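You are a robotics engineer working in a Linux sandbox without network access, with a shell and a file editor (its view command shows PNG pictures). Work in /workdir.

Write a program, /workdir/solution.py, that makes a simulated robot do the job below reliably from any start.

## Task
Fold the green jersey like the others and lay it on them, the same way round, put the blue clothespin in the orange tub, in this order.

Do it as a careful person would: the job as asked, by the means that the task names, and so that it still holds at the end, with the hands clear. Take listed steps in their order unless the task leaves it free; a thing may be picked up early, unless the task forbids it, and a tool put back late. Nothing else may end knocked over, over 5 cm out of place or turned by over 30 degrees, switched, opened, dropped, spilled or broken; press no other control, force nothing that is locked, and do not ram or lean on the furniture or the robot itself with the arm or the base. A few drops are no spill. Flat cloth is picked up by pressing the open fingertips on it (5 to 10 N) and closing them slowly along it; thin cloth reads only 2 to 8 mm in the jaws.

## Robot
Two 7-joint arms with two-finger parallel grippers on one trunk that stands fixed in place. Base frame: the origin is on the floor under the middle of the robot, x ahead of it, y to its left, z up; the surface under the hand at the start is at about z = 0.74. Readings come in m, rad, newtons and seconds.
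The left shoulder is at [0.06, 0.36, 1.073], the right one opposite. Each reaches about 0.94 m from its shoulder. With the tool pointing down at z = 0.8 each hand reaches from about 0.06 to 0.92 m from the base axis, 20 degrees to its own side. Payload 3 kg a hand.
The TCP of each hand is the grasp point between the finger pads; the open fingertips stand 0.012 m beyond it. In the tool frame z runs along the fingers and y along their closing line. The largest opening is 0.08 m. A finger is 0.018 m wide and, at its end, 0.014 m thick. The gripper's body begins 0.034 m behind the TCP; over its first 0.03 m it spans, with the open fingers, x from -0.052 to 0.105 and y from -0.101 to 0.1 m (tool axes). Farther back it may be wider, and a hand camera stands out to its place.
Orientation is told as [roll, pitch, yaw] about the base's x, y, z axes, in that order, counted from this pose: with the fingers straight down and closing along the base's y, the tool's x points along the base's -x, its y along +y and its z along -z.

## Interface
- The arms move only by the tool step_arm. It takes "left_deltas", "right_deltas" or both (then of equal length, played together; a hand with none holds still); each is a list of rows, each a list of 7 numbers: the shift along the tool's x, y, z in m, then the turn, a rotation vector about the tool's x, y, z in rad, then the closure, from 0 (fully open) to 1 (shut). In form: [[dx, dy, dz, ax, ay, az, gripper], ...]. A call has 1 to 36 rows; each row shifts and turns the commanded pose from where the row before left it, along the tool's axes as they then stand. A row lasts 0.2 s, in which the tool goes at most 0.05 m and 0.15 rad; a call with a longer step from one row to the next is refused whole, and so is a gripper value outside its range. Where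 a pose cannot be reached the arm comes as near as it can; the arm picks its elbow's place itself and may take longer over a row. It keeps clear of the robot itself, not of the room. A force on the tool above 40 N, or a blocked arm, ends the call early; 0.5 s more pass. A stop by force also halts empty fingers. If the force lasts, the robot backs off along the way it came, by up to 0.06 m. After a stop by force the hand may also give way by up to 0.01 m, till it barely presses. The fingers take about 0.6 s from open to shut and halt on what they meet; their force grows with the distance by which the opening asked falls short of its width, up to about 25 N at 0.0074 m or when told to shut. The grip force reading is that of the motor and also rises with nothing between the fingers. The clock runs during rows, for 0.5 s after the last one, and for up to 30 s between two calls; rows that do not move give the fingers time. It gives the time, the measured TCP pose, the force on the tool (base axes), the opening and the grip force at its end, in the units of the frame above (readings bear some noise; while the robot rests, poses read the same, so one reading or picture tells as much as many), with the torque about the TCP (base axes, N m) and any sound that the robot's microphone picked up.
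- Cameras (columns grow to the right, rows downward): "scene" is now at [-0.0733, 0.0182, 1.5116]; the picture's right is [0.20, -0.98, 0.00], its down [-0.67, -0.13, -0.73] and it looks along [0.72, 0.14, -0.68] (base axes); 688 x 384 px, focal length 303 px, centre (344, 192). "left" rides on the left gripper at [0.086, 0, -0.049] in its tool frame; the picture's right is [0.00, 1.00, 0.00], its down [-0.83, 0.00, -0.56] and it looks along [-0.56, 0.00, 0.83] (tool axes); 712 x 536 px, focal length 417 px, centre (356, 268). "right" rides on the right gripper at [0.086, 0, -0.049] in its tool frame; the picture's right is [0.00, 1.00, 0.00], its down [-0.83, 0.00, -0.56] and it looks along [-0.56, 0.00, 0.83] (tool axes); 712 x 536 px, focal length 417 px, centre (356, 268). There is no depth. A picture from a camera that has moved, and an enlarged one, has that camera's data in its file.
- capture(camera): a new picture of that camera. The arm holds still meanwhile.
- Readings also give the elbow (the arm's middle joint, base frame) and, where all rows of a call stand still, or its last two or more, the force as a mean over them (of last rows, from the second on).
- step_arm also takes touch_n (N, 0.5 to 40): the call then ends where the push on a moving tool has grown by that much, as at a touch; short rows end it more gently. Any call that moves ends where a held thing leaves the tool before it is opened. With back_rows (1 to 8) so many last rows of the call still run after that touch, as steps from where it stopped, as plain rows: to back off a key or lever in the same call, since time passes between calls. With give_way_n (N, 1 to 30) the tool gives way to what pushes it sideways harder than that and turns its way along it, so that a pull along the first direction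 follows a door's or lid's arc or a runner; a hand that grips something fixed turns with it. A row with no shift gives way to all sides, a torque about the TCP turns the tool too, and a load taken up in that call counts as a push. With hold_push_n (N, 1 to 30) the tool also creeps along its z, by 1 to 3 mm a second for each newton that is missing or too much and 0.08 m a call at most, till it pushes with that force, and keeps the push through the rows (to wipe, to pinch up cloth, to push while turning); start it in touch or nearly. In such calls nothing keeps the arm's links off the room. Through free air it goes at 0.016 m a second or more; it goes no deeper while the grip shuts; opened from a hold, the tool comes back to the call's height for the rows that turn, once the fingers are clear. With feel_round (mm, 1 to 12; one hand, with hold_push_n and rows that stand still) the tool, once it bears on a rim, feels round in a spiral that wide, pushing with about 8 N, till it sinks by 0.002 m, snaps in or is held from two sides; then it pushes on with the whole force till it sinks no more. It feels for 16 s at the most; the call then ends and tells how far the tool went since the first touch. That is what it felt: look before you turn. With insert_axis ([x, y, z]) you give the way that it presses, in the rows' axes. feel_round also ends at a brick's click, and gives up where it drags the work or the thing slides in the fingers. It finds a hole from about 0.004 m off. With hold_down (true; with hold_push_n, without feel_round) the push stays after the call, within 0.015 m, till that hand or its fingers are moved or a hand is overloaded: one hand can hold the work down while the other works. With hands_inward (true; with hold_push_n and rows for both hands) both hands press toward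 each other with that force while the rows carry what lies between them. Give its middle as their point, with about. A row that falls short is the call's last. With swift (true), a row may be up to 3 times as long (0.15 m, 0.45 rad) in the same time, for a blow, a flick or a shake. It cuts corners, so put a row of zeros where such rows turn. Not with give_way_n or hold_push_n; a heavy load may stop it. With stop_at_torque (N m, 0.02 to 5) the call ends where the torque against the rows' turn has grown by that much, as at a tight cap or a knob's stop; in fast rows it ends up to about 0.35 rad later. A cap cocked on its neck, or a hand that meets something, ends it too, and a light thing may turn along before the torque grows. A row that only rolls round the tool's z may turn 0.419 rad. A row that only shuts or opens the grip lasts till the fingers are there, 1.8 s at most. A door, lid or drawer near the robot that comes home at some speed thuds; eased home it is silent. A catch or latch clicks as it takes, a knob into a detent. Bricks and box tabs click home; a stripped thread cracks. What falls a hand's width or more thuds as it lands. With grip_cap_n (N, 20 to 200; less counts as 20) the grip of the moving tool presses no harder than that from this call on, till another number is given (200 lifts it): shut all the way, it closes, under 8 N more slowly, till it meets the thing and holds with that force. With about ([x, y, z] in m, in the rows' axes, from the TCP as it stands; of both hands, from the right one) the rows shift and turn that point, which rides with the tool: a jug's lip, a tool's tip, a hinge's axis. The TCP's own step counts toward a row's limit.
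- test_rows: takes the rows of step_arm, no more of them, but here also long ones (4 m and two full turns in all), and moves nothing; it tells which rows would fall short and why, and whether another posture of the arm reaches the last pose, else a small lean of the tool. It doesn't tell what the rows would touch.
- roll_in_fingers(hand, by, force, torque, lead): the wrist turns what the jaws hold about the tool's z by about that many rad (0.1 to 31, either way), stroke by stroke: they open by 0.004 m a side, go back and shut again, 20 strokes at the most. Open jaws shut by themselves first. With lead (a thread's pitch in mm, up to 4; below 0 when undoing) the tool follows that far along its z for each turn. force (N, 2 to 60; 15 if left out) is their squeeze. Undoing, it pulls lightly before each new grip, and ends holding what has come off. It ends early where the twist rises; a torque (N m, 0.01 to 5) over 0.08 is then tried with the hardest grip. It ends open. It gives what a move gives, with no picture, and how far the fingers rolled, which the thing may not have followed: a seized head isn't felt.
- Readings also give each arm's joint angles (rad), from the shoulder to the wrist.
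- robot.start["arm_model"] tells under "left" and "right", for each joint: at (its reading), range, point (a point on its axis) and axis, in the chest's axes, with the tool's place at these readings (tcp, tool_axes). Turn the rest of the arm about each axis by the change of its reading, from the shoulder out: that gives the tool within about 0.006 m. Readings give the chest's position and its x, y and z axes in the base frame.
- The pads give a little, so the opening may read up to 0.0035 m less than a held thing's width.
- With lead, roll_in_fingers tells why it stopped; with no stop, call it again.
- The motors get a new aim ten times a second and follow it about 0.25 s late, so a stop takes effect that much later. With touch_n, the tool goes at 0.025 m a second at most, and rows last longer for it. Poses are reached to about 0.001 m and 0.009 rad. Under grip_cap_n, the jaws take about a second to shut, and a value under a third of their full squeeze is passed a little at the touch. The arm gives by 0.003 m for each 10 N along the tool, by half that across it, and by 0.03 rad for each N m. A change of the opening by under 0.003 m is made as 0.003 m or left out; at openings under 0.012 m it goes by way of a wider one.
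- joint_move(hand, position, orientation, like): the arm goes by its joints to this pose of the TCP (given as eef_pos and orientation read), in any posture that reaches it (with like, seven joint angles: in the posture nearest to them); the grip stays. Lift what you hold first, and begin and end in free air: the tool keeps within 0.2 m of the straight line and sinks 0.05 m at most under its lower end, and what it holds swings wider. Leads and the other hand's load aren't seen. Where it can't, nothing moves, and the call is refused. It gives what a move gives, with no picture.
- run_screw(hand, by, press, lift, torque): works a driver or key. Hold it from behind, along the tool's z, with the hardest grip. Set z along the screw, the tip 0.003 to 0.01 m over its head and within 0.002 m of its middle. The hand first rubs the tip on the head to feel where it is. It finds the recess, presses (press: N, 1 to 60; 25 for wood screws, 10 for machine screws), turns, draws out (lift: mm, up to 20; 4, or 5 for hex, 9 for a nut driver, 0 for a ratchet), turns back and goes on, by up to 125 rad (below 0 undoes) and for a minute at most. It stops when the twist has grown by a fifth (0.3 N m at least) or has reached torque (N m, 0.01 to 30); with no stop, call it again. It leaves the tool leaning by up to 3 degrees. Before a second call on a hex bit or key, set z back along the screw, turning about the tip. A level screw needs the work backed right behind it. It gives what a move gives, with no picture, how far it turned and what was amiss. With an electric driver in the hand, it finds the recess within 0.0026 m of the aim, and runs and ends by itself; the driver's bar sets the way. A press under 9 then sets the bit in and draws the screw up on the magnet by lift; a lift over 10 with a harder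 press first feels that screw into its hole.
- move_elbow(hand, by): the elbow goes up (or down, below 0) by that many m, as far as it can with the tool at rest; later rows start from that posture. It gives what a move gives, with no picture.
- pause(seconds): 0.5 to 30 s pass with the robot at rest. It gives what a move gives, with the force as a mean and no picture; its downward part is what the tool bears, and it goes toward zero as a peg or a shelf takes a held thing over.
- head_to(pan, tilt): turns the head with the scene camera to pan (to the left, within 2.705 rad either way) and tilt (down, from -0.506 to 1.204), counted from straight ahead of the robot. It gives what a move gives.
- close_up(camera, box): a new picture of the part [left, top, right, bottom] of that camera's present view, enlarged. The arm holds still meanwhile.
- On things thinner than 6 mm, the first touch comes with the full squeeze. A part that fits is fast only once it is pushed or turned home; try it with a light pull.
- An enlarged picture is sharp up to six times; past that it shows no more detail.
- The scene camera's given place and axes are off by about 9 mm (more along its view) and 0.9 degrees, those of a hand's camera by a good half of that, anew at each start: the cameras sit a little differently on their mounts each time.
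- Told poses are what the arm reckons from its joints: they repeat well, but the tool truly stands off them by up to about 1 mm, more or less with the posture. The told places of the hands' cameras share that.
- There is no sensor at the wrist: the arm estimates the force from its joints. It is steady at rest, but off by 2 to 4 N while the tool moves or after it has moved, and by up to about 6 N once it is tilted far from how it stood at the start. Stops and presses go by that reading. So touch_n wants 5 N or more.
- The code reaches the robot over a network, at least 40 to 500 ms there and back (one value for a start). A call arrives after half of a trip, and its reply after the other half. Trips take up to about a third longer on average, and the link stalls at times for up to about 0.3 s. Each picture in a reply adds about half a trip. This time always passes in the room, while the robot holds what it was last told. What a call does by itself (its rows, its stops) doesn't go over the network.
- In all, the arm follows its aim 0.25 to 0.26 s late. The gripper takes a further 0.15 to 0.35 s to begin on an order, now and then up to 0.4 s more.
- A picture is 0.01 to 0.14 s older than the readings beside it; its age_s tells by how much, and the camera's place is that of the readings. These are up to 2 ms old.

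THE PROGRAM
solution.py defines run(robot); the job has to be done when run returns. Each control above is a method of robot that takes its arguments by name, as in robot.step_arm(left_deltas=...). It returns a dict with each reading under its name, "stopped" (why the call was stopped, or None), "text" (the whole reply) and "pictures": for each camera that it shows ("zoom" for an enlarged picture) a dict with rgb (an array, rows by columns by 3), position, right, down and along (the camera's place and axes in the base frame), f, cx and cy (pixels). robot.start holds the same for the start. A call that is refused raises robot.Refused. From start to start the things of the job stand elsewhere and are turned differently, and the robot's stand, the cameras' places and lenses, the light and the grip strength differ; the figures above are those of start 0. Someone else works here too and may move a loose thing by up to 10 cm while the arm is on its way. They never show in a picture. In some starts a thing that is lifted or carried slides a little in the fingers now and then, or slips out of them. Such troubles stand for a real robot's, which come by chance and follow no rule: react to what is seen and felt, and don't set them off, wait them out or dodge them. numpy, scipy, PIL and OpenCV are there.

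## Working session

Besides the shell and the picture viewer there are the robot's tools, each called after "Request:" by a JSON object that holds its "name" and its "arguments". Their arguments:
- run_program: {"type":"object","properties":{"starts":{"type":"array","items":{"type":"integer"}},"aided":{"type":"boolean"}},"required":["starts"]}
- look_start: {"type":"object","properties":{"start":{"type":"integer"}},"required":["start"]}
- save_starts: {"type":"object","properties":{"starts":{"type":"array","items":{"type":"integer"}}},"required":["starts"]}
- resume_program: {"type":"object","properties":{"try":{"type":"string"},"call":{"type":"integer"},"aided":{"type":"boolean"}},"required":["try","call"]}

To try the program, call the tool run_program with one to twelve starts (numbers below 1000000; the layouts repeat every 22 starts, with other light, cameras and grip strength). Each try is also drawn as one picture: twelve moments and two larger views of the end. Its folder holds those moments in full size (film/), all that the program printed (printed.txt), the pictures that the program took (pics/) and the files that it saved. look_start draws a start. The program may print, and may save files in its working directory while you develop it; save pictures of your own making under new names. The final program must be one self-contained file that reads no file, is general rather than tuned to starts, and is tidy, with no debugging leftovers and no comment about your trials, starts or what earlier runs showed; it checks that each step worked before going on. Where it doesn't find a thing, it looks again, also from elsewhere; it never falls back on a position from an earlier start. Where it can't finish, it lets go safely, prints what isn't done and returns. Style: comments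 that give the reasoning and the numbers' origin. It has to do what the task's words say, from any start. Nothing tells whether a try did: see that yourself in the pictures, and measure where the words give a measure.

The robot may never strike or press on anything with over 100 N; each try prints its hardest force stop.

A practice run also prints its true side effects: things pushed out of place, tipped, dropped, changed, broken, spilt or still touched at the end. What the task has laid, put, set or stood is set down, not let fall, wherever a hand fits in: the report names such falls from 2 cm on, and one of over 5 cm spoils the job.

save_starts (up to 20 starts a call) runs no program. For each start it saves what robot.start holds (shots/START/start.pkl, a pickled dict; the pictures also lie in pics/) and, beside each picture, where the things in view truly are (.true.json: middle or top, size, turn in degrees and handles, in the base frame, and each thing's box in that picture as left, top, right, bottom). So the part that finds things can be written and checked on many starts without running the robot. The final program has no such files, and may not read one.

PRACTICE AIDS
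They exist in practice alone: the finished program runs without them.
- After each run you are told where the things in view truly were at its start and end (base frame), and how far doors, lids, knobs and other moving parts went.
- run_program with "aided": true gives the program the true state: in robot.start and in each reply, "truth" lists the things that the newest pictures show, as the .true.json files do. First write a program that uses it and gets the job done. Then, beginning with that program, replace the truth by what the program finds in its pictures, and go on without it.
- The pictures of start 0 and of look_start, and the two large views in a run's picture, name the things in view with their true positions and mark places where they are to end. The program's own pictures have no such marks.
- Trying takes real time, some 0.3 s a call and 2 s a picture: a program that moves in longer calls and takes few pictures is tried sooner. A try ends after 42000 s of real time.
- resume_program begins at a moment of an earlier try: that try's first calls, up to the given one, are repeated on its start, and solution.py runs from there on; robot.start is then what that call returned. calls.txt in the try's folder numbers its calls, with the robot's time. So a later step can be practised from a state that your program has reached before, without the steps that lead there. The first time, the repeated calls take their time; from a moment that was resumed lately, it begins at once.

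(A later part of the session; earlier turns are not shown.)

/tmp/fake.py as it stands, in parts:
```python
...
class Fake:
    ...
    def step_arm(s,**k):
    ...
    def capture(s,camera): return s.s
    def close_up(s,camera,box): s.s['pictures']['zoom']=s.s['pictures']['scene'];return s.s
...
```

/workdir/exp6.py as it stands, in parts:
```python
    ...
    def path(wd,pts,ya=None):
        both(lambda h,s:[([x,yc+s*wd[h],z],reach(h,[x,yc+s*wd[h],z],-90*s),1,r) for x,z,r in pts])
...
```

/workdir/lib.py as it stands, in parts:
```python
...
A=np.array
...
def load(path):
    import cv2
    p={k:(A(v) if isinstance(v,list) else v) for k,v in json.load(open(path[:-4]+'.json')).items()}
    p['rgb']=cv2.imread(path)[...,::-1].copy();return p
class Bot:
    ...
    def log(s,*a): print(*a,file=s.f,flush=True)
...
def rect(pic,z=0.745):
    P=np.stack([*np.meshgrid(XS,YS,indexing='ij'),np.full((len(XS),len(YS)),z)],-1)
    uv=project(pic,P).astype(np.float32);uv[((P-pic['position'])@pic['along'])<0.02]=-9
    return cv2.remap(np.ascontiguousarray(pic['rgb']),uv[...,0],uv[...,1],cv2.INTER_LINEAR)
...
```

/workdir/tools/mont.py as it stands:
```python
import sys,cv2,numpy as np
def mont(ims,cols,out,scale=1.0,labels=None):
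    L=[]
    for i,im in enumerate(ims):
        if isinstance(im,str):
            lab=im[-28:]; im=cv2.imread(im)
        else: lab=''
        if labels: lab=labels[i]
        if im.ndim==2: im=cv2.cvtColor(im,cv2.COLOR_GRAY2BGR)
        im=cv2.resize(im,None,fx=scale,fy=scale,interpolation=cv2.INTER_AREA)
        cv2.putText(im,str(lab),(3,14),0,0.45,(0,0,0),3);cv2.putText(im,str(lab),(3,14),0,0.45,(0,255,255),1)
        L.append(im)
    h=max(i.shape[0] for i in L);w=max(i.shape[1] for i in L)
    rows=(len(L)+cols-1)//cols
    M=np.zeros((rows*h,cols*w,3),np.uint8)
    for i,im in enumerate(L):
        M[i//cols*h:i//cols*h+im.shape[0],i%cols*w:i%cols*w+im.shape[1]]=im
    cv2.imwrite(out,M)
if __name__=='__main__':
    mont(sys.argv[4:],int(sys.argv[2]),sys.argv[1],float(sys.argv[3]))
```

```bash
cd /workdir && python3 - <<'E'
import json,glob
for n in range(22):
    T={}
    for f in glob.glob(f'shots/{n}/pics/*.true.json'):
        for t in json.load(open(f))['things']: T[t['name']]=t
    if n==0: print(json.dumps(T)[:1500])
    s=f'{n:2d}'
    for k in('green soccer jersey','folded red soccer jersey','folded blue soccer jersey','orange tub','blue clothespin'):
        t=T.get(k)
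        if t is None: s+=' | --'+' '*18
        else:
            c=t.get('centre') or t.get('middle') or t.get('top');s+=f" | {c[0]:.3f} {c[1]:+.3f} {t.get('turn_deg',t.get('turn',t.get('yaw_deg',0)))}"
    print(s)
E
```

```text
{"green soccer jersey": {"name": "green soccer jersey", "centre": [0.737, 0.064, 0.766], "corners": [[0.674, 0.199, 0.748], [0.632, -0.01, 0.746], [0.789, -0.059, 0.769], [0.833, 0.136, 0.743]], "top_z": 0.82, "own_corners": [[0.693, 0.024, 0.746], [0.702, 0.076, 0.742], [0.757, 0.036, 0.741], [0.686, 0.201, 0.747]], "lies_open": 0.2, "neck": [0.761, 0.114, 0.742], "box": [0, 274, 182, 454]}, "blue clothespin": {"name": "blue clothespin", "centre": [0.827, 0.355, 0.748], "size": [0.076, 0.018, 0.016], "yaw": -49.0, "tilt": 0, "foot_top_z": [0.74, 0.755], "box": [312, 387, 366, 429]}, "pin tub": {"name": "pin tub", "top": [0.6, 0.336, 0.744], "size": [0.111, 0.086], "yaw": -81.0}, "orange tub": {"name": "orange tub", "centre": [0.6, 0.336, 0.76], "size": [0.125, 0.1, 0.04], "yaw": -81.0, "tilt": 0, "foot_top_z": [0.74, 0.78], "box": [219, 195, 385, 321]}, "yellow clothespin": {"name": "yellow clothespin", "centre": [0.623, 0.339, 0.752], "size": [0.076, 0.018, 0.016], "yaw": -85.0, "tilt": 0, "foot_top_z": [0.744, 0.759], "box": [272, 257, 356, 287]}, "folded red soccer jersey": {"name": "folded red soccer jersey", "centre": [0.786, -0.261, 0.771], "size": [0.215, 0.244, 0.021], "yaw": -69.0, "tilt": 0, "foot_top_z": [0.761, 0.781]}, "folded blue soccer jersey": {"name": "folded blue soccer jersey", "centre": [0.799, -0.26, 0.75], "size": [0.215, 0.244, 0.021], "yaw": -72.0, "tilt": 0, "foot_top_z": [0.738, 0.762]}}
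 0 | 0.737 +0.064 0 | 0.786 -0.261 0 | 0.799 -0.260 0 | 0.600 +0.336 0 | 0.827 +0.355 0
 1 | 0.737 +0.064 0 | 0.697 -0.253 0 | --                   | 0.652 +0.370 0 | 0.790 +0.365 0
 2 | 0.737 -0.136 0 | 0.774 -0.419 0 | --                   | 0.678 +0.254 0 | 0.818 +0.231 0
 3 | 0.737 -0.136 0 | --                   | --                   | 0.653 +0.225 0 | 0.836 +0.167 0
 4 | 0.737 -0.036 0 | 0.761 -0.366 0 | 0.775 -0.369 0 | 0.668 +0.290 0 | 0.843 +0.287 0
 5 | 0.737 -0.136 0 | 0.715 -0.478 0 | 0.727 -0.479 0 | 0.627 +0.229 0 | 0.736 +0.189 0
 6 | 0.737 -0.236 0 | 0.726 -0.519 0 | 0.734 -0.535 0 | 0.603 +0.146 0 | 0.803 +0.177 0
 7 | 0.737 -0.136 0 | 0.692 -0.508 0 | --                   | 0.608 +0.244 0 | 0.747 +0.258 0
 8 | 0.737 -0.236 0 | --                   | --                   | 0.683 +0.160 0 | 0.744 +0.025 0
 9 | 0.737 -0.136 0 | 0.766 -0.417 0 | 0.780 -0.415 0 | 0.647 +0.216 0 | 0.777 +0.197 0
10 | 0.737 -0.236 0 | --                   | --                   | 0.663 +0.102 0 | 0.802 +0.174 0
11 | 0.737 -0.036 0 | --                   | --                   | 0.677 +0.350 0 | 0.819 +0.251 0
12 | 0.737 -0.236 0 | --                   | --                   | 0.632 +0.192 0 | 0.757 +0.040 0
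13 | 0.737 -0.436 0 | --                   | --                   | 0.660 -0.169 0 | 0.722 -0.023 0
14 | 0.787 -0.186 0 | --                   | --                   | 0.688 +0.090 0 | 0.828 +0.182 0
15 | 0.737 -0.236 0 | --                   | --                   | 0.660 +0.076 0 | 0.772 +0.109 0
16 | 0.737 -0.136 0 | --                   | --                   | 0.624 +0.170 0 | 0.808 +0.142 0
17 | 0.737 -0.036 0 | --                   | --                   | 0.607 +0.344 0 | 0.729 +0.319 0
18 | 0.737 -0.236 0 | --                   | --                   | 0.618 +0.143 0 | 0.765 +0.176 0
19 | 0.737 -0.036 0 | 0.758 -0.392 0 | --                   | 0.608 +0.300 0 | 0.730 +0.297 0
20 | 0.787 -0.286 0 | --                   | --                   | 0.674 +0.028 0 | 0.799 +0.132 0
21 | 0.737 -0.136 0 | 0.766 -0.489 0 | --                   | 0.598 +0.120 0 | 0.696 +0.268 0
```

```bash
cd /workdir && python3 - <<'E'
import glob,re
for r in sorted(glob.glob('runs/007_*')):
    out=[]
    for l in open(r+'/log.txt'):
        m=re.match(r'(-[\d.]+) (\d) (\d+) (-?\d+) (\d+) (.*)',l)
        if not m or m[3]=='20' or m[5]=='20': continue
        key=(m[1],m[2]);t=m[6]
        s='ok' if 'every' in t else ';'.join(f"{a[0]}{b.replace(', ','')}{'A' if 'other' in c else 'J' if 'joint' in c else 'S'}{d[2:]}" for a,b,c,d in re.findall(r'(left|right) hand would fall short: row ([\d, ]+) \(row \d: ([^;]*); short by ([\d.]+)',t))
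        out.append(f'{m[3]}/{m[4]}:{s}')
    print(key,' '.join(out))
E
python3 - <<'E'
import pickle,numpy as np
s=pickle.load(open('/workdir/shots/0/start.pkl','rb'))
for h in('left','right'): print(h,s['arm_model'][h]['range'])
print(s.keys())
E
```

```text
('-0.28', '1') 35/0:ok 35/-20:ok 35/-40:l2345J11 50/0:ok 50/-20:ok 50/-40:l2345J091
('-0.2', '1') 35/0:ok 35/-20:ok 35/-40:l234J03 50/0:ok 50/-20:l6A05 50/-40:l2346J013
('-0.1', '1') 35/0:r567A057 35/-20:r567J006 35/-40:l5A05;r567A069 50/0:r567J006 50/-20:r567J006 50/-40:r567J006
('-0.33', '2') 35/0:ok 35/-20:ok 35/-40:l23456J159 50/0:ok 50/-20:l23456J175 50/-40:ok
('-0.28', '2') 35/0:ok 35/-20:ok 35/-40:l2345J11 50/0:ok 50/-20:l2345J125 50/-40:l2345J092
('-0.28', '0') 35/0:ok 35/-20:ok 35/-40:l2345J11 50/0:ok 50/-20:ok 50/-40:l2345J092
('-0.2', '0') 35/0:ok 35/-20:ok 35/-40:l234J029 50/0:l6A069 50/-20:ok 50/-40:l2346J013
('-0.33', '0') 35/0:ok 35/-20:ok 35/-40:l23456J159 50/0:ok 50/-20:ok 50/-40:l2345J14
('-0.1', '0') 35/0:r567A057 35/-20:r567J006 35/-40:l5A071;r567A071 50/0:r567A048 50/-20:r567J006 50/-40:r567J006
('-0.33', '1') 35/0:ok 35/-20:ok 35/-40:l23456J159 50/0:ok 50/-20:ok 50/-40:l2345J14
left [[-2.86234, 2.86234], [-1.72788, 1.72788], [-2.86234, 2.86234], [0.10472, 3.03687], [-2.86234, 2.86234], [-0.57596, 3.12414], [-3.64774, 2.07694]]
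right [[-2.86234, 2.86234], [-1.72788, 1.72788], [-2.86234, 2.86234], [0.10472, 3.03687], [-2.86234, 2.86234], [-0.57596, 3.12414], [-3.64774, 2.07694]]
dict_keys(['stopped', 'text', 't', 'left_eef_pos', 'left_orientation', 'left_force', 'left_torque', 'left_finger_gap', 'left_grasp_force', 'left_joint angles', 'left_elbow', 'right_eef_pos', 'right_orientation', 'right_force', 'right_torque', 'right_finger_gap', 'right_grasp_force', 'right_joint angles', 'right_elbow', 'chest position', 'chest axes', 'head pan, tilt', 'pictures', 'arm_model'])
```

```bash
cd /workdir && python3 - <<'E'
import sys;sys.path.insert(0,'/workdir')
from lib import *
for n in range(22):
    p=load(f'shots/{n}/pics/000_scene.png');img=rect(p,0.779)
    x=cv2.cvtColor(img,cv2.COLOR_RGB2HSV_FULL).astype(int);H=x[...,0]*360/256
    m=(((H>335)|(H<9))&(x[...,1]>80)).astype(np.uint8);m=cv2.morphologyEx(m,cv2.MORPH_CLOSE,np.ones((9,9)))
    c=max(cv2.findContours(m,cv2.RETR_EXTERNAL,cv2.CHAIN_APPROX_NONE)[0],key=cv2.contourArea)[:,0]
    P=np.c_[XS[c[:,1]],YS[c[:,0]]].astype(np.float32);(cx,cy),(a,b),t=cv2.minAreaRect(P)
    if t>45: t-=90;a,b=b,a
    q=A([cx,cy])-0.1*A([-np.sin(np.radians(t)),np.cos(np.radians(t))])
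    print(n,f'{cx:.3f} {cy:.3f} phi {t:.0f} size {a:.3f} {b:.3f} left {P[:,1].max():.3f} near {P[:,0].min():.3f} | right edge reach {np.hypot(q[0]-.06,q[1]+.36):.3f}')
E
grep -E "^   J|shoulder" runs/006_start{29,51,73}/log.txt | sed -n '5,7p;28,30p' | cut -c1-220; for r in 29 51 73; do grep -A3 -E "^#(18|21) " runs/006_start$r/log.txt | grep -E "J|shoulder" | cut -c1-170; done
```

```text
0 0.783 -0.262 phi 21 size 0.243 0.218 left -0.132 near 0.650 | right edge reach 0.758
1 0.680 -0.237 phi -3 size 0.235 0.204 left -0.140 near 0.562 | right edge reach 0.615
2 0.757 -0.420 phi -19 size 0.237 0.204 left -0.298 near 0.636 | right edge reach 0.682
3 0.754 -0.469 phi 16 size 0.240 0.219 left -0.344 near 0.626 | right edge reach 0.750
4 0.738 -0.344 phi 5 size 0.230 0.201 left -0.236 near 0.622 | right edge reach 0.692
5 0.719 -0.486 phi 30 size 0.240 0.224 left -0.344 near 0.580 | right edge reach 0.740
6 0.696 -0.513 phi -9 size 0.233 0.205 left -0.400 near 0.580 | right edge reach 0.669
7 0.681 -0.515 phi 14 size 0.234 0.219 left -0.392 near 0.558 | right edge reach 0.693
8 0.750 -0.656 phi 18 size 0.240 0.230 left -0.524 near 0.618 | right edge reach 0.820
9 0.783 -0.431 phi 17 size 0.246 0.224 left -0.302 near 0.652 | right edge reach 0.770
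10 0.773 -0.642 phi 27 size 0.231 0.225 left -0.506 near 0.638 | right edge reach 0.844
11 0.835 -0.361 phi -15 size 0.241 0.207 left -0.244 near 0.708 | right edge reach 0.755
12 0.800 -0.632 phi -2 size 0.248 0.214 left -0.528 near 0.676 | right edge reach 0.825
runs/006_start29/log.txt:   J {'own_corners': [[0.712, -0.096, 0.741], [0.459, -0.319, 0.781], [0.785, -0.187, 0.745], [0.46, 0.2, 0.799]], 'neck': [0.681, 0.079, 0.742], 'top_z': 0.811, 'lies_open': 0.59}
runs/006_start29/log.txt:   J {'own_corners': [[0.712, -0.096, 0.741], [0.459, -0.319, 0.781], [0.785, -0.187, 0.745], [0.508, 0.17, 0.646]], 'neck': [0.68, 0.079, 0.742], 'top_z': 0.811, 'lies_open': 0.57}
runs/006_start29/log.txt:shoulder [ 0.74761963 -0.0681354 ] [ 0.776 -0.184] -140.69395673276597
runs/006_start51/log.txt:   J {'own_corners': [[0.717, -0.105, 0.854], [0.722, -0.316, 1.113], [0.744, -0.239, 0.879], [0.72, 0.202, 1.14]], 'neck': [0.704, 0.037, 0.916], 'top_z': 1.145, 'lies_open': 0.2}
runs/006_start51/log.txt:   J {'own_corners': [[0.715, -0.099, 0.745], [0.46, -0.315, 0.774], [0.693, -0.24, 0.746], [0.46, 0.203, 0.801]], 'neck': [0.661, 0.044, 0.742], 'top_z': 0.806, 'lies_open': 0.49}
runs/006_start51/log.txt:   J {'own_corners': [[0.713, -0.097, 0.745], [0.46, -0.316, 0.773], [0.692, -0.238, 0.746], [0.516, 0.191, 0.652]], 'neck': [0.653, 0.046, 0.742], 'top_z': 0.8, 'lies_open': 0.46}
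   J {'own_corners': [[0.712, -0.096, 0.741], [0.459, -0.319, 0.781], [0.785, -0.187, 0.745], [0.46, 0.2, 0.799]], 'neck': [0.681, 0.079, 0.742], 'top_z': 0.811, 'lies_op
   J {'own_corners': [[0.712, -0.096, 0.741], [0.459, -0.319, 0.781], [0.785, -0.187, 0.745], [0.508, 0.17, 0.646]], 'neck': [0.68, 0.079, 0.742], 'top_z': 0.811, 'lies_o
shoulder [ 0.74761963 -0.0681354 ] [ 0.776 -0.184] -140.69395673276597
   J {'own_corners': [[0.715, -0.099, 0.745], [0.46, -0.315, 0.774], [0.693, -0.24, 0.746], [0.46, 0.203, 0.801]], 'neck': [0.661, 0.044, 0.742], 'top_z': 0.806, 'lies_op
   J {'own_corners': [[0.713, -0.097, 0.745], [0.46, -0.316, 0.773], [0.692, -0.238, 0.746], [0.516, 0.191, 0.652]], 'neck': [0.653, 0.046, 0.742], 'top_z': 0.8, 'lies_op
shoulder [ 0.69146291 -0.12194089] [ 0.69  -0.238] -141.5884363025733
   J {'own_corners': [[0.695, -0.109, 0.742], [0.458, -0.324, 0.781], [0.784, -0.186, 0.746], [0.46, 0.203, 0.802]], 'neck': [0.678, 0.079, 0.742], 'top_z': 0.813, 'lies_
   J {'own_corners': [[0.694, -0.107, 0.741], [0.458, -0.324, 0.781], [0.783, -0.185, 0.746], [0.503, 0.17, 0.642]], 'neck': [0.677, 0.079, 0.742], 'top_z': 0.813, 'lies_
shoulder [ 0.747633   -0.07015171] [ 0.782 -0.184] -140.61842953471339Traceback (most recent call last):
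  File "<stdin>", line 7, in <module>
ValueError: max() iterable argument is empty
```

```bash
mkdir -p /workdir/src && cd /workdir/src && cat > a_base.py <<'E'
"""Fold the green jersey, lay it on the pile, then put the blue clothespin in the orange tub.

The jersey is hung up by a tip, spread by two corners and laid flat across the table, collar to
the left. Both sides are folded onto its back and the collar is folded down to the hem. Only the
right hand reaches the pile, and a bundle that hangs from one hand falls into pleats, so the
bundle is slid up onto the pile. Every step is planned from a new picture and checked by the
next one. Lengths are in m and angles in degrees, in the base frame.
"""
from collections import namedtuple
from itertools import zip_longest

import cv2
import numpy as np
from scipy.optimize import least_squares
from scipy.spatial import cKDTree
from scipy.spatial.transform import Rotation

HANDS = ('left', 'right')
SIDE = {'left': 1, 'right': -1}

# From the robot's description.
TABLE = 0.74
SHOULDER = {hand: np.array([0.06, 0.36 * SIDE[hand], 1.073]) for hand in HANDS}
DOWN = np.diag([-1.0, 1.0, -1.0])       # the tool's axes at orientation zero
OPEN = 0.08
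ROW_SHIFT, ROW_TURN, MOST_ROWS = 0.048, 0.145, 36

# Measured on the things themselves.
PILE_TOP = TABLE + 0.041
HEAP_TOP = TABLE + 0.08
TUB_SIZE, TUB_TOP, TUB_WALL = (0.125, 0.100), TABLE + 0.04, 0.007
PIN_SIZE, PIN_TOP = (0.076, 0.018), TABLE + 0.016
# One half of the flat jersey's outline, as (across, from the hem up).
HEM_CORNER, ARMPIT = (0.172, 0.0), (0.178, 0.27)
CUFF_LOW, CUFF_TOP = (0.22, 0.26), (0.27, 0.335)
SEAM, COLLAR, NECK = (0.15, 0.43), (0.057, 0.475), (0.0, 0.455)
SHOULDER_HOLD = (0.172, 0.412)          # where the line of the side seam meets the shoulder


class Setback(Exception):
    """A step did not give what it should."""


# ---------------------------------------------------------------------------- plane geometry

def heading(degrees):
    return np.array([np.cos(np.radians(degrees)), np.sin(np.radians(degrees))])


def angle(vector):
    return np.degrees(np.arctan2(vector[1], vector[0]))


def wrap(degrees, middle=0.0, period=360.0):
    return (degrees - middle + period / 2) % period - period / 2 + middle


def distance(a, b):
    return np.linalg.norm(np.subtract(a, b), axis=-1)


def polyline(corners, spacing=0.004):
    corners = np.asarray(corners, float)
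    return np.concatenate([np.linspace(a, b, int(distance(a, b) / spacing) + 2)
                           for a, b in zip(corners, corners[1:])])


def mirrored(point):
    return -point[0], point[1]


class Frame:
    """Axes on the table: v runs along the heading yaw, u to the right of it."""

    def __init__(self, origin, yaw, size=None):
        self.origin, self.yaw, self.size = np.array(origin, float), float(yaw), size
        self.axes = np.array([heading(yaw - 90), heading(yaw)])

    def world(self, uv):
        return self.origin + np.asarray(uv, float) @ self.axes

    def local(self, xy):
        return (np.asarray(xy, float) - self.origin) @ self.axes.T

    def corners(self):
        return self.world(np.array([[-1, -1], [1, -1], [1, 1], [-1, 1]]) * self.size / 2)

    def clearance(self, xy):
        """How far points lie outside the rectangle of this size about the origin."""
        return np.linalg.norm(np.maximum(abs(self.local(xy)) - self.size / 2, 0), axis=-1)


def rectangle(points):
    """The smallest rectangle round the points, with v along its longer sides."""
    middle, (a, b), yaw = cv2.minAreaRect(np.float32(points) * 1000)
    return Frame(np.array(middle) / 1000, yaw if a > b else yaw + 90, np.sort([a, b]) / 1000)


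# ---------------------------------------------------------------------------- the arms

def posture(yaw, tilt=0.0, toward=None):
    """The tool turned by yaw about the vertical, then leaning by tilt toward a heading.

    The jaws close square to the heading yaw. The camera rides behind the fingers and looks
    forward along that heading.
    """
    return np.r_[yaw, tilt * heading(yaw if toward is None else toward)]


def lean(pose):
    return Rotation.from_rotvec(np.radians([pose[2], -pose[1], 0.0]))


def tool_axes(pose):
    return (lean(pose) * Rotation.from_euler('z', pose[0], degrees=True)).as_matrix() @ DOWN


def bearing(hand, at):
    return angle(np.subtract(at[:2], SHOULDER[hand][:2]))


def in_reach(hand, at, pose):
    """By the arm model the wrist sits 0.207 m up the tool and 0.088 m off its axis, and the
    elbow is nearly straight when the wrist is 0.70 m from the shoulder."""
    z = tool_axes(pose)[:, 2]
    back = SHOULDER[hand] - (np.asarray(at) - 0.207 * z)
    return np.hypot(back @ z, np.linalg.norm(back - (back @ z) * z) - 0.088) < 0.70


def reaching(hand, at, yaw, tilt=0.0):
    """The posture with the least lean away from the shoulder that reaches this point."""
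    poses = [posture(yaw, t, bearing(hand, at)) for t in np.arange(tilt, 70, 2.0)]
    return next((pose for pose in poses if in_reach(hand, at, pose)), poses[-1])


def gripping(hand, at, yaw, slack=0.0):
    """A posture to grip at this point with the jaws level and closing square to yaw, give or
    take slack; None where the arm is too short.

    Level jaws may lean only along their heading. Past 15 degrees the camera would come down to
    the table, so the hand is then turned round.
    """
    outward = bearing(hand, at)
    yaw = wrap(yaw, outward, 180)
    for give in np.linspace(0, slack, 4):
        toward = yaw + np.clip(outward - yaw, -give, give)
        for tilt in range(0, 37 if give == slack else 16, 3):
            pose = posture(toward, tilt)
            if all(in_reach(hand, np.add(at, [0, 0, up]), pose) for up in (0, 0.05)):
                if tilt <= 15:
                    return pose
                if toward - outward < 25:
                    return posture(toward + 180, tilt, toward)
    return None


def tip_depth(pose):
    """How far the lowest edge of the fingertips (0.018 m wide) lies under the TCP."""
    tilt = np.radians(np.hypot(*pose[1:]))
    return 0.012 * np.cos(tilt) + 0.009 * np.sin(tilt)


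def body_depth(pose):
    """How far the lowest corner of the gripper's body lies under the TCP."""
    corners = np.array([[-0.052, -0.1, -0.034], [-0.052, 0.1, -0.034], [0.03, -0.1, -0.034],
                        [0.03, 0.1, -0.034], [0.105, -0.03, -0.034], [0.105, 0.03, -0.034]])
    return -(corners @ tool_axes(pose)[2]).min()


# A waypoint: place, posture, opening (None keeps each as it is) and the least number of rows.
To = namedtuple('To', 'at pose gap rows', defaults=(None, None, None, 1))


class Arms:
    def __init__(self, robot):
        self.robot = robot
        self.readings = robot.start
        self.asked = {hand: self.gap(hand) for hand in HANDS}
        self.aim = {}       # rows count from the commanded place, which a pressing hand is not at

    def at(self, hand):
        return np.array(self.readings[hand + '_eef_pos'])

    def gap(self, hand):
        return self.readings[hand + '_finger_gap']

    def holds(self, hand):
        """Empty jaws shut to zero; a single layer of cloth keeps them 0.0015 m apart."""
        return self.asked[hand] == 0 and self.gap(hand) > 0.0008

    def pose(self, hand):
        """The present posture. The last joint turns the hand from 119 degrees right of the arm's
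        bearing to 209 degrees left of it, so yaw is counted within that range."""
        turn = Rotation.from_euler('xyz', self.readings[hand + '_orientation'])
        z = turn.apply([0, 0, -1])
        pose = posture(0, np.degrees(np.arccos(np.clip(-z[2], -1, 1))), angle(z))
        yaw = angle((lean(pose).inv() * turn).apply([1, 0, 0]))
        pose[0] = wrap(yaw, bearing(hand, self.at(hand)) + 45)
        return pose

    def rows(self, ways):
        """Rows that lead the hands, in step, through their waypoints."""
        now = {hand: np.r_[self.aim.get(hand, self.at(hand)), self.pose(hand), self.asked[hand]]
               for hand in ways}
        rows = {hand: [] for hand in ways}
        for legs in zip_longest(*ways.values(), fillvalue=To()):
            goals, count = {}, max(leg.rows for leg in legs)
            for hand, leg in zip(ways, legs):
                goal = goals[hand] = now[hand].copy()
                for part, value in ((slice(0, 3), leg.at), (slice(3, 6), leg.pose), (6, leg.gap)):
                    if value is not None:
                        goal[part] = value
                way = Rotation.from_matrix([tool_axes(p) for p in
                                            np.linspace(now[hand][3:6], goal[3:6], 9)])
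                turn = 8 * (way[:-1].inv() * way[1:]).magnitude().max()
                shift = distance(goal[:3], now[hand][:3])
                count = max(count, int(np.ceil(max(shift / ROW_SHIFT, turn / ROW_TURN))))
            for hand in ways:
                steps = np.linspace(now[hand], goals[hand], count + 1)
                for a, b in zip(steps, steps[1:]):
                    axes = tool_axes(a[3:6])
                    turn = Rotation.from_matrix(axes.T @ tool_axes(b[3:6])).as_rotvec()
                    closure = np.clip(1 - b[6] / OPEN, 0, 1)
                    rows[hand].append(np.r_[axes.T @ (b[:3] - a[:3]), turn, closure].tolist())
            now = goals
        return rows, now

    def move(self, ways, **options):
        """Moves the hands, and checks that they arrived and still hold what they held."""
        rows, goals = self.rows(ways)
        carrying = [hand for hand in ways if self.holds(hand)
                    and all(row[6] == 1 for row in rows[hand])]
        for first in range(0, len(next(iter(rows.values()))), MOST_ROWS):
            part = {hand + '_deltas': rows[hand][first:first + MOST_ROWS] for hand in ways}
            self.readings = self.robot.step_arm(**part, **options)
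            if self.readings['stopped']:
                break
        stopped = self.readings['stopped']
        for hand, goal in goals.items():
            self.aim.pop(hand, None)
            if not stopped:
                self.asked[hand] = goal[6]
                if 0.002 < self.at(hand)[2] - goal[2] and distance(self.at(hand), goal[:3]) < 0.01:
                    self.aim[hand] = goal[:3]
            elif hand not in carrying:
                self.asked[hand] = self.gap(hand)
        for hand in carrying:
            if not self.holds(hand):
                raise Setback(f'the {hand} hand lost what it held')
        if stopped and 'touch_n' not in options:
            raise Setback(f'the move was stopped: {stopped}')
        for hand, goal in goals.items():
            if not stopped and distance(self.at(hand), goal[:3]) > 0.03:
                raise Setback(f'the {hand} hand fell short of its aim')
        return stopped

    def pinch(self, spots, opening=0.04, least=0.0026):
        """Pinches up cloth at spots {hand: (xy, posture)}.

        Fingertips aimed 0.0015 m into the table press with 8 to 10 N through the arm's give.
        Front and back of the jersey together read 0.003 m or more; a hand that reads less has
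        only the upper layer and tries again, wider and harder.
        """
        for again in range(3):
            ways = {}
            for hand, (xy, pose) in spots.items():
                z = TABLE - 0.0015 - 0.001 * again + tip_depth(pose)
                ways[hand] = [To([*xy, z + 0.06], pose, opening + 0.008 * again),
                              To([*xy, z + 0.012], rows=2), To([*xy, z], rows=2), To(gap=0, rows=3)]
            self.move(ways)
            spots = {hand: spot for hand, spot in spots.items() if self.gap(hand) < least}
            if not spots:
                return
            self.release(spots)
        raise Setback('the cloth could not be pinched up')

    def release(self, hands, opening=0.03):
        self.move({hand: [To(gap=opening), To(self.at(hand) + [0, 0, 0.06], rows=2)]
                   for hand in hands})

    def picture(self, camera, box=None):
        if box is None:
            return dict(self.robot.capture(camera=camera)['pictures'][camera])
        return dict(self.robot.close_up(camera=camera, box=box)['pictures']['zoom'])

    def look(self, hand, xy, yaw, height=0.31):
        """A picture of a place on the table. The camera sees from straight under itself forward,
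        so the hand stops a little short of the place."""
        at = [*(xy - 0.25 * height * heading(yaw)), TABLE + height]
        self.move({hand: [To(at, reaching(hand, at, yaw), OPEN)]})
        return self.picture(hand)

    def rest(self, hands=HANDS):
        """High and to the side, where the scene camera sees the table under the hands."""
        self.move({hand: [To([*self.at(hand)[:2], max(self.at(hand)[2], 0.92)]),
                          To([0.55, 0.40 * SIDE[hand], 1.17], posture(0), OPEN)] for hand in hands})


# ---------------------------------------------------------------------------- seeing

# Hue from, hue to, and least saturation (of 255). The bare table stays under 65.
COLOURS = {'green': (115, 180, 75), 'red': (335, 370, 80), 'orange': (8, 30, 125),
           'yellow': (32, 62, 125), 'blue': (200, 240, 95)}
# Pictures are redrawn as maps of the table: rows run toward the robot, columns to its right.
CELL, MAP_CORNER, MAP_SHAPE = 0.002, np.array([1.10, 0.80]), (370, 1000)


def coloured(picture, colour):
    low, high, saturation = COLOURS[colour]
    hsv = cv2.cvtColor(cv2.GaussianBlur(np.ascontiguousarray(picture['rgb']), (3, 3), 0),
                       cv2.COLOR_RGB2HSV_FULL)
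    return (((hsv[..., 0] * (360 / 256) - low) % 360 < high - low)
            & (hsv[..., 1] > saturation) & (hsv[..., 2] > 20))


def intrinsics(picture):
    """The matrix from directions in the base frame to homogeneous pixels."""
    f = picture['f']
    return (np.array([[f, 0, picture['cx']], [0, f, picture['cy']], [0, 0, 1]])
            @ np.array([picture['right'], picture['down'], picture['along']]))


def pixel(picture, point):
    u, v, w = intrinsics(picture) @ (np.asarray(point) - picture['position'])
    return np.array([u / w, v / w])


def sight(picture, pixels, axis, level):
    """Where the pixels' lines of sight meet the plane on which one coordinate has this level."""
    rays = np.c_[pixels, np.ones(len(pixels))] @ np.linalg.inv(intrinsics(picture)).T
    eye = np.asarray(picture['position'])
    return eye + rays * (level - eye[axis]) / rays[:, axis:axis + 1]


def redraw(picture, image, z):
    """An image from this camera as a map of the level plane at height z."""
    corner = np.r_[MAP_CORNER, z] - picture['position']
    matrix = intrinsics(picture) @ np.c_[[0, -CELL, 0], [-CELL, 0, 0], corner]
    drawn = cv2.warpPerspective(image, matrix, MAP_SHAPE[::-1],
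                                flags=cv2.INTER_LINEAR | cv2.WARP_INVERSE_MAP)
    rows, columns = np.ogrid[:MAP_SHAPE[0], :MAP_SHAPE[1]]
    drawn[matrix[2, 0] * columns + matrix[2, 1] * rows + matrix[2, 2] < 0.01] = 0
    return drawn


def footprint(picture, colour, *heights):
    """A map of where a thing of this colour stands. Seen aslant, a thick thing hides the table
    behind it; what it covers at all of its heights is its true footprint."""
    mask = np.uint8(coloured(picture, colour)) * 255
    return np.all([redraw(picture, mask, z) > 127 for z in heights], axis=0)


def places(mask):
    return MAP_CORNER - CELL * np.argwhere(mask)


def outlines(mask):
    """The outer outlines of a map's patches, the largest first."""
    mask = cv2.morphologyEx(np.uint8(mask), cv2.MORPH_CLOSE, np.ones((3, 3)))
    mask = cv2.morphologyEx(mask, cv2.MORPH_OPEN, np.ones((3, 3)))
    found = cv2.findContours(mask, cv2.RETR_EXTERNAL, cv2.CHAIN_APPROX_NONE)[0]
    return [MAP_CORNER - CELL * contour[:, 0, ::-1]
            for contour in sorted(found, key=cv2.contourArea, reverse=True)]


def area(outline):
    return cv2.contourArea(np.float32(outline))


def enclosed(outline):
    """The map of all that lies within an outline."""
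    cells = np.int32(np.round((MAP_CORNER - outline) / CELL))[:, ::-1]
    return cv2.fillPoly(np.zeros(MAP_SHAPE, np.uint8), [np.ascontiguousarray(cells)], 1) > 0


def lettering(mask, outline):
    """The places of the white print: the holes in a jersey's patch of colour."""
    holes = np.uint8(enclosed(cv2.convexHull(np.float32(outline))[:, 0]) & enclosed(outline) & ~mask)
    return places(cv2.morphologyEx(holes, cv2.MORPH_OPEN, np.ones((3, 3))))


def find_pile(picture):
    """The top jersey of the pile, with v toward its collar; the print lies in the other half."""
    mask = footprint(picture, 'red', PILE_TOP - 0.003, PILE_TOP - 0.012)
    for outline in outlines(mask)[:1]:
        pile, white = rectangle(outline), lettering(mask, outline)
        if pile.size[0] > 0.18 and pile.size[1] < 0.29 and len(white) > 100:
            away = pile.origin - white.mean(axis=0)
            yaw = wrap(pile.yaw, angle(away), 90)
            square = abs(wrap(yaw - pile.yaw, 0, 180)) < 45
            return Frame(pile.origin, yaw, pile.size if square else pile.size[::-1])
    return None


def find_thing(picture, colour, size, top, near, within, avoid=None):
    """The patch of this colour and about this size (length, width) that is nearest to a place."""
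    found = [rectangle(outline) for outline in
             outlines(footprint(picture, colour, top, (TABLE + top) / 2))[:12]]
    found = [thing for thing in found
             if abs(thing.size[1] - size[0]) < 0.028 and abs(thing.size[0] - size[1]) < 0.022
             and distance(thing.origin, near) < within
             and (avoid is None or avoid.clearance(thing.origin) > 0.05)]
    return min(found, key=lambda thing: distance(thing.origin, near), default=None)


def table_edge(picture, start, axis, way, breadth):
    """The first sharp change of colour on the way from start along x or y. The median over a
    band of this breadth ignores the things on the table."""
    image = redraw(picture, np.ascontiguousarray(picture['rgb']), TABLE)
    cell = np.int32((MAP_CORNER - start) / CELL)
    half = int(breadth / CELL / 2)
    band = np.moveaxis(image, axis, 0)[:, max(cell[1 - axis] - half, 0):cell[1 - axis] + half]
    band = np.log(band[cell[axis]::-way] + 10.0)
    steps = np.median(np.linalg.norm(band[6:] - band[:-6], axis=2), axis=1)
    sharp = np.flatnonzero(steps > max(0.12, 3 * np.median(steps)))
    if not len(sharp):
        return start[axis] + way * CELL * len(band)
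    peak = steps[sharp[0]:sharp[0] + 8] ** 2
    return start[axis] + way * CELL * (3 + sharp[0] + peak @ np.arange(len(peak)) / peak.sum())


def match(shape, outline, guesses, front):
    """Lays a shape on an outline. Gives its frame and the share of it that lies within 0.01 m of
    the outline; what would hang over the table's front edge does not count."""
    tree = cKDTree(outline)

    def misses(x):
        points = Frame(x[:2], x[2] * 300).world(shape)      # a degree is worth 0.003 m
        return np.where(points[:, 0] > front + 0.008, tree.query(points)[0], 0.006)

    fits = []
    for guess in guesses:
        x = np.r_[guess.origin, guess.yaw / 300]
        for scale in (0.02, 0.005):
            x = least_squares(misses, x, loss='cauchy', f_scale=scale, diff_step=1e-3,
                              max_nfev=25).x
        frame = Frame(x[:2], x[2] * 300)
        seen = frame.world(shape)[:, 0] > front + 0.008
        fits.append((frame, np.sum(misses(x)[seen] < 0.01) / max(seen.sum(), 0.6 * len(shape))))
    return max(fits, key=lambda fit: fit[1])


def crossings(uv, axis, level):
    """The least and greatest other coordinate where an outline crosses a line."""
    off = abs(uv[:, axis] - level)
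    along = uv[off < off.min() + 0.003, 1 - axis]
    return along.min(), along.max()


def edge_line(uv, side, low, high):
    """Slope and offset of u over v along one long side of an outline."""
    v = np.linspace(low, high, 25)
    u = np.array([crossings(uv, 1, level)[side > 0] for level in v])
    slope = np.median((u[12:] - u[:13]) / (v[12:] - v[:13]))
    return slope, np.median(u - slope * v)
E
cd /workdir && cat > /tmp/t1.py <<'E'
import sys,glob,time;sys.path.insert(0,'/workdir/src');sys.path.insert(0,'/workdir');sys.path.insert(0,'/workdir/tools')
from a_base import *
from lib import load
from mont import mont
def draw(img,P,col=(0,0,255)):
    for c in np.int32(np.round((MAP_CORNER-P)/CELL)): cv2.circle(img,(int(c[1]),int(c[0])),0,col,1)
ims=[]
for r in (7,29,51,73):
    fs=sorted(glob.glob(f'runs/006_start{r}/pics/*_left.png'))[1:];gs=sorted(glob.glob(f'runs/006_start{r}/pics/*_right.png'))[3:]
    for k in range(3):
        L=load(fs[k]);m=footprint(L,'green',0.745);img=redraw(L,L['rgb'],0.745)
        if k:
            R=load(gs[k-1]);j=430;m[:,j:]=footprint(R,'green',0.745)[:,j:];img[:,j:]=redraw(R,R['rgb'],0.745)[:,j:]
        O=outlines(m)[0];t=time.time();M=mirrored
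        if k==0:
            shape=polyline([CUFF_LOW,CUFF_TOP,SEAM,COLLAR,NECK,M(COLLAR),M(SEAM)]);G=[]
            for y in (0,25,50):
                f=Frame((0,0),y);tip=O[np.argmax(O@f.world((0.9,0.44)))];G.append(Frame(tip-f.world(CUFF_TOP),y))
        elif k==1:
            shape=polyline([SEAM,COLLAR,NECK,M(COLLAR),M(SEAM),M(CUFF_TOP),M(CUFF_LOW),M(ARMPIT),M(HEM_CORNER),HEM_CORNER,ARMPIT]);G=[Frame((O[:,0].max()-0.18,O[:,1].min()),90)]
        else:
            shape=polyline([(0.1,0.452),COLLAR,NECK,M(COLLAR),M(SEAM),M(CUFF_TOP),M(CUFF_LOW),M(ARMPIT),M(HEM_CORNER),(0.1,0)]);G=[Frame((O[:,0].max()-0.107,O[:,1].min()),90)]
        f,s=match(shape,O,G,0.51);dt=time.time()-t
        print(r,k,f.origin.round(3),round(f.yaw,1),round(s,2),round(dt,2),len(lettering(m,O)),round(area(O),3),'edge',round(table_edge(L,np.array([0.62,0.0 if k==9 else -0.06]),0,-1,0.6),3))
        img=img[...,::-1].copy();draw(img,f.world(shape));ims.append(cv2.resize(img[90:330,270:600],None,fx=1.5,fy=1.5))
mont(ims,3,'view/a.png')
E
python3 /tmp/t1.py
```

```text
7 0 [ 0.353 -0.252] 46.0 1.0 0.07 1656 0.121 edge 0.462
7 1 [ 0.705 -0.282] 91.0 0.93 0.07 1675 0.162 edge 0.512
7 2 [ 0.765 -0.283] 89.7 0.86 0.09 0 0.143 edge 0.575
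29 0 [ 0.356 -0.253] 48.7 0.94 0.11 1601 0.097 edge 0.481
29 1 [ 0.682 -0.3  ] 90.1 0.95 0.07 1526 0.154 edge 0.516
29 2 [ 0.715 -0.27 ] 81.1 0.73 0.08 0 0.139 edge 0.511
51 0 [ 0.267 -0.21 ] 35.3 0.95 0.13 643 0.073 edge 0.5
51 1 [ 0.67  -0.291] 87.9 0.98 0.13 1461 0.155 edge 0.511
51 2 [ 0.795 -0.292] 90.9 0.81 0.08 0 0.131 edge 0.611
73 0 [ 0.355 -0.252] 47.0 1.0 0.13 1549 0.101 edge 0.486
73 1 [ 0.683 -0.302] 90.3 0.94 0.08 1561 0.159 edge 0.514
73 2 [ 0.726 -0.27 ] 81.0 0.69 0.09 0 0.137 edge 0.516
```

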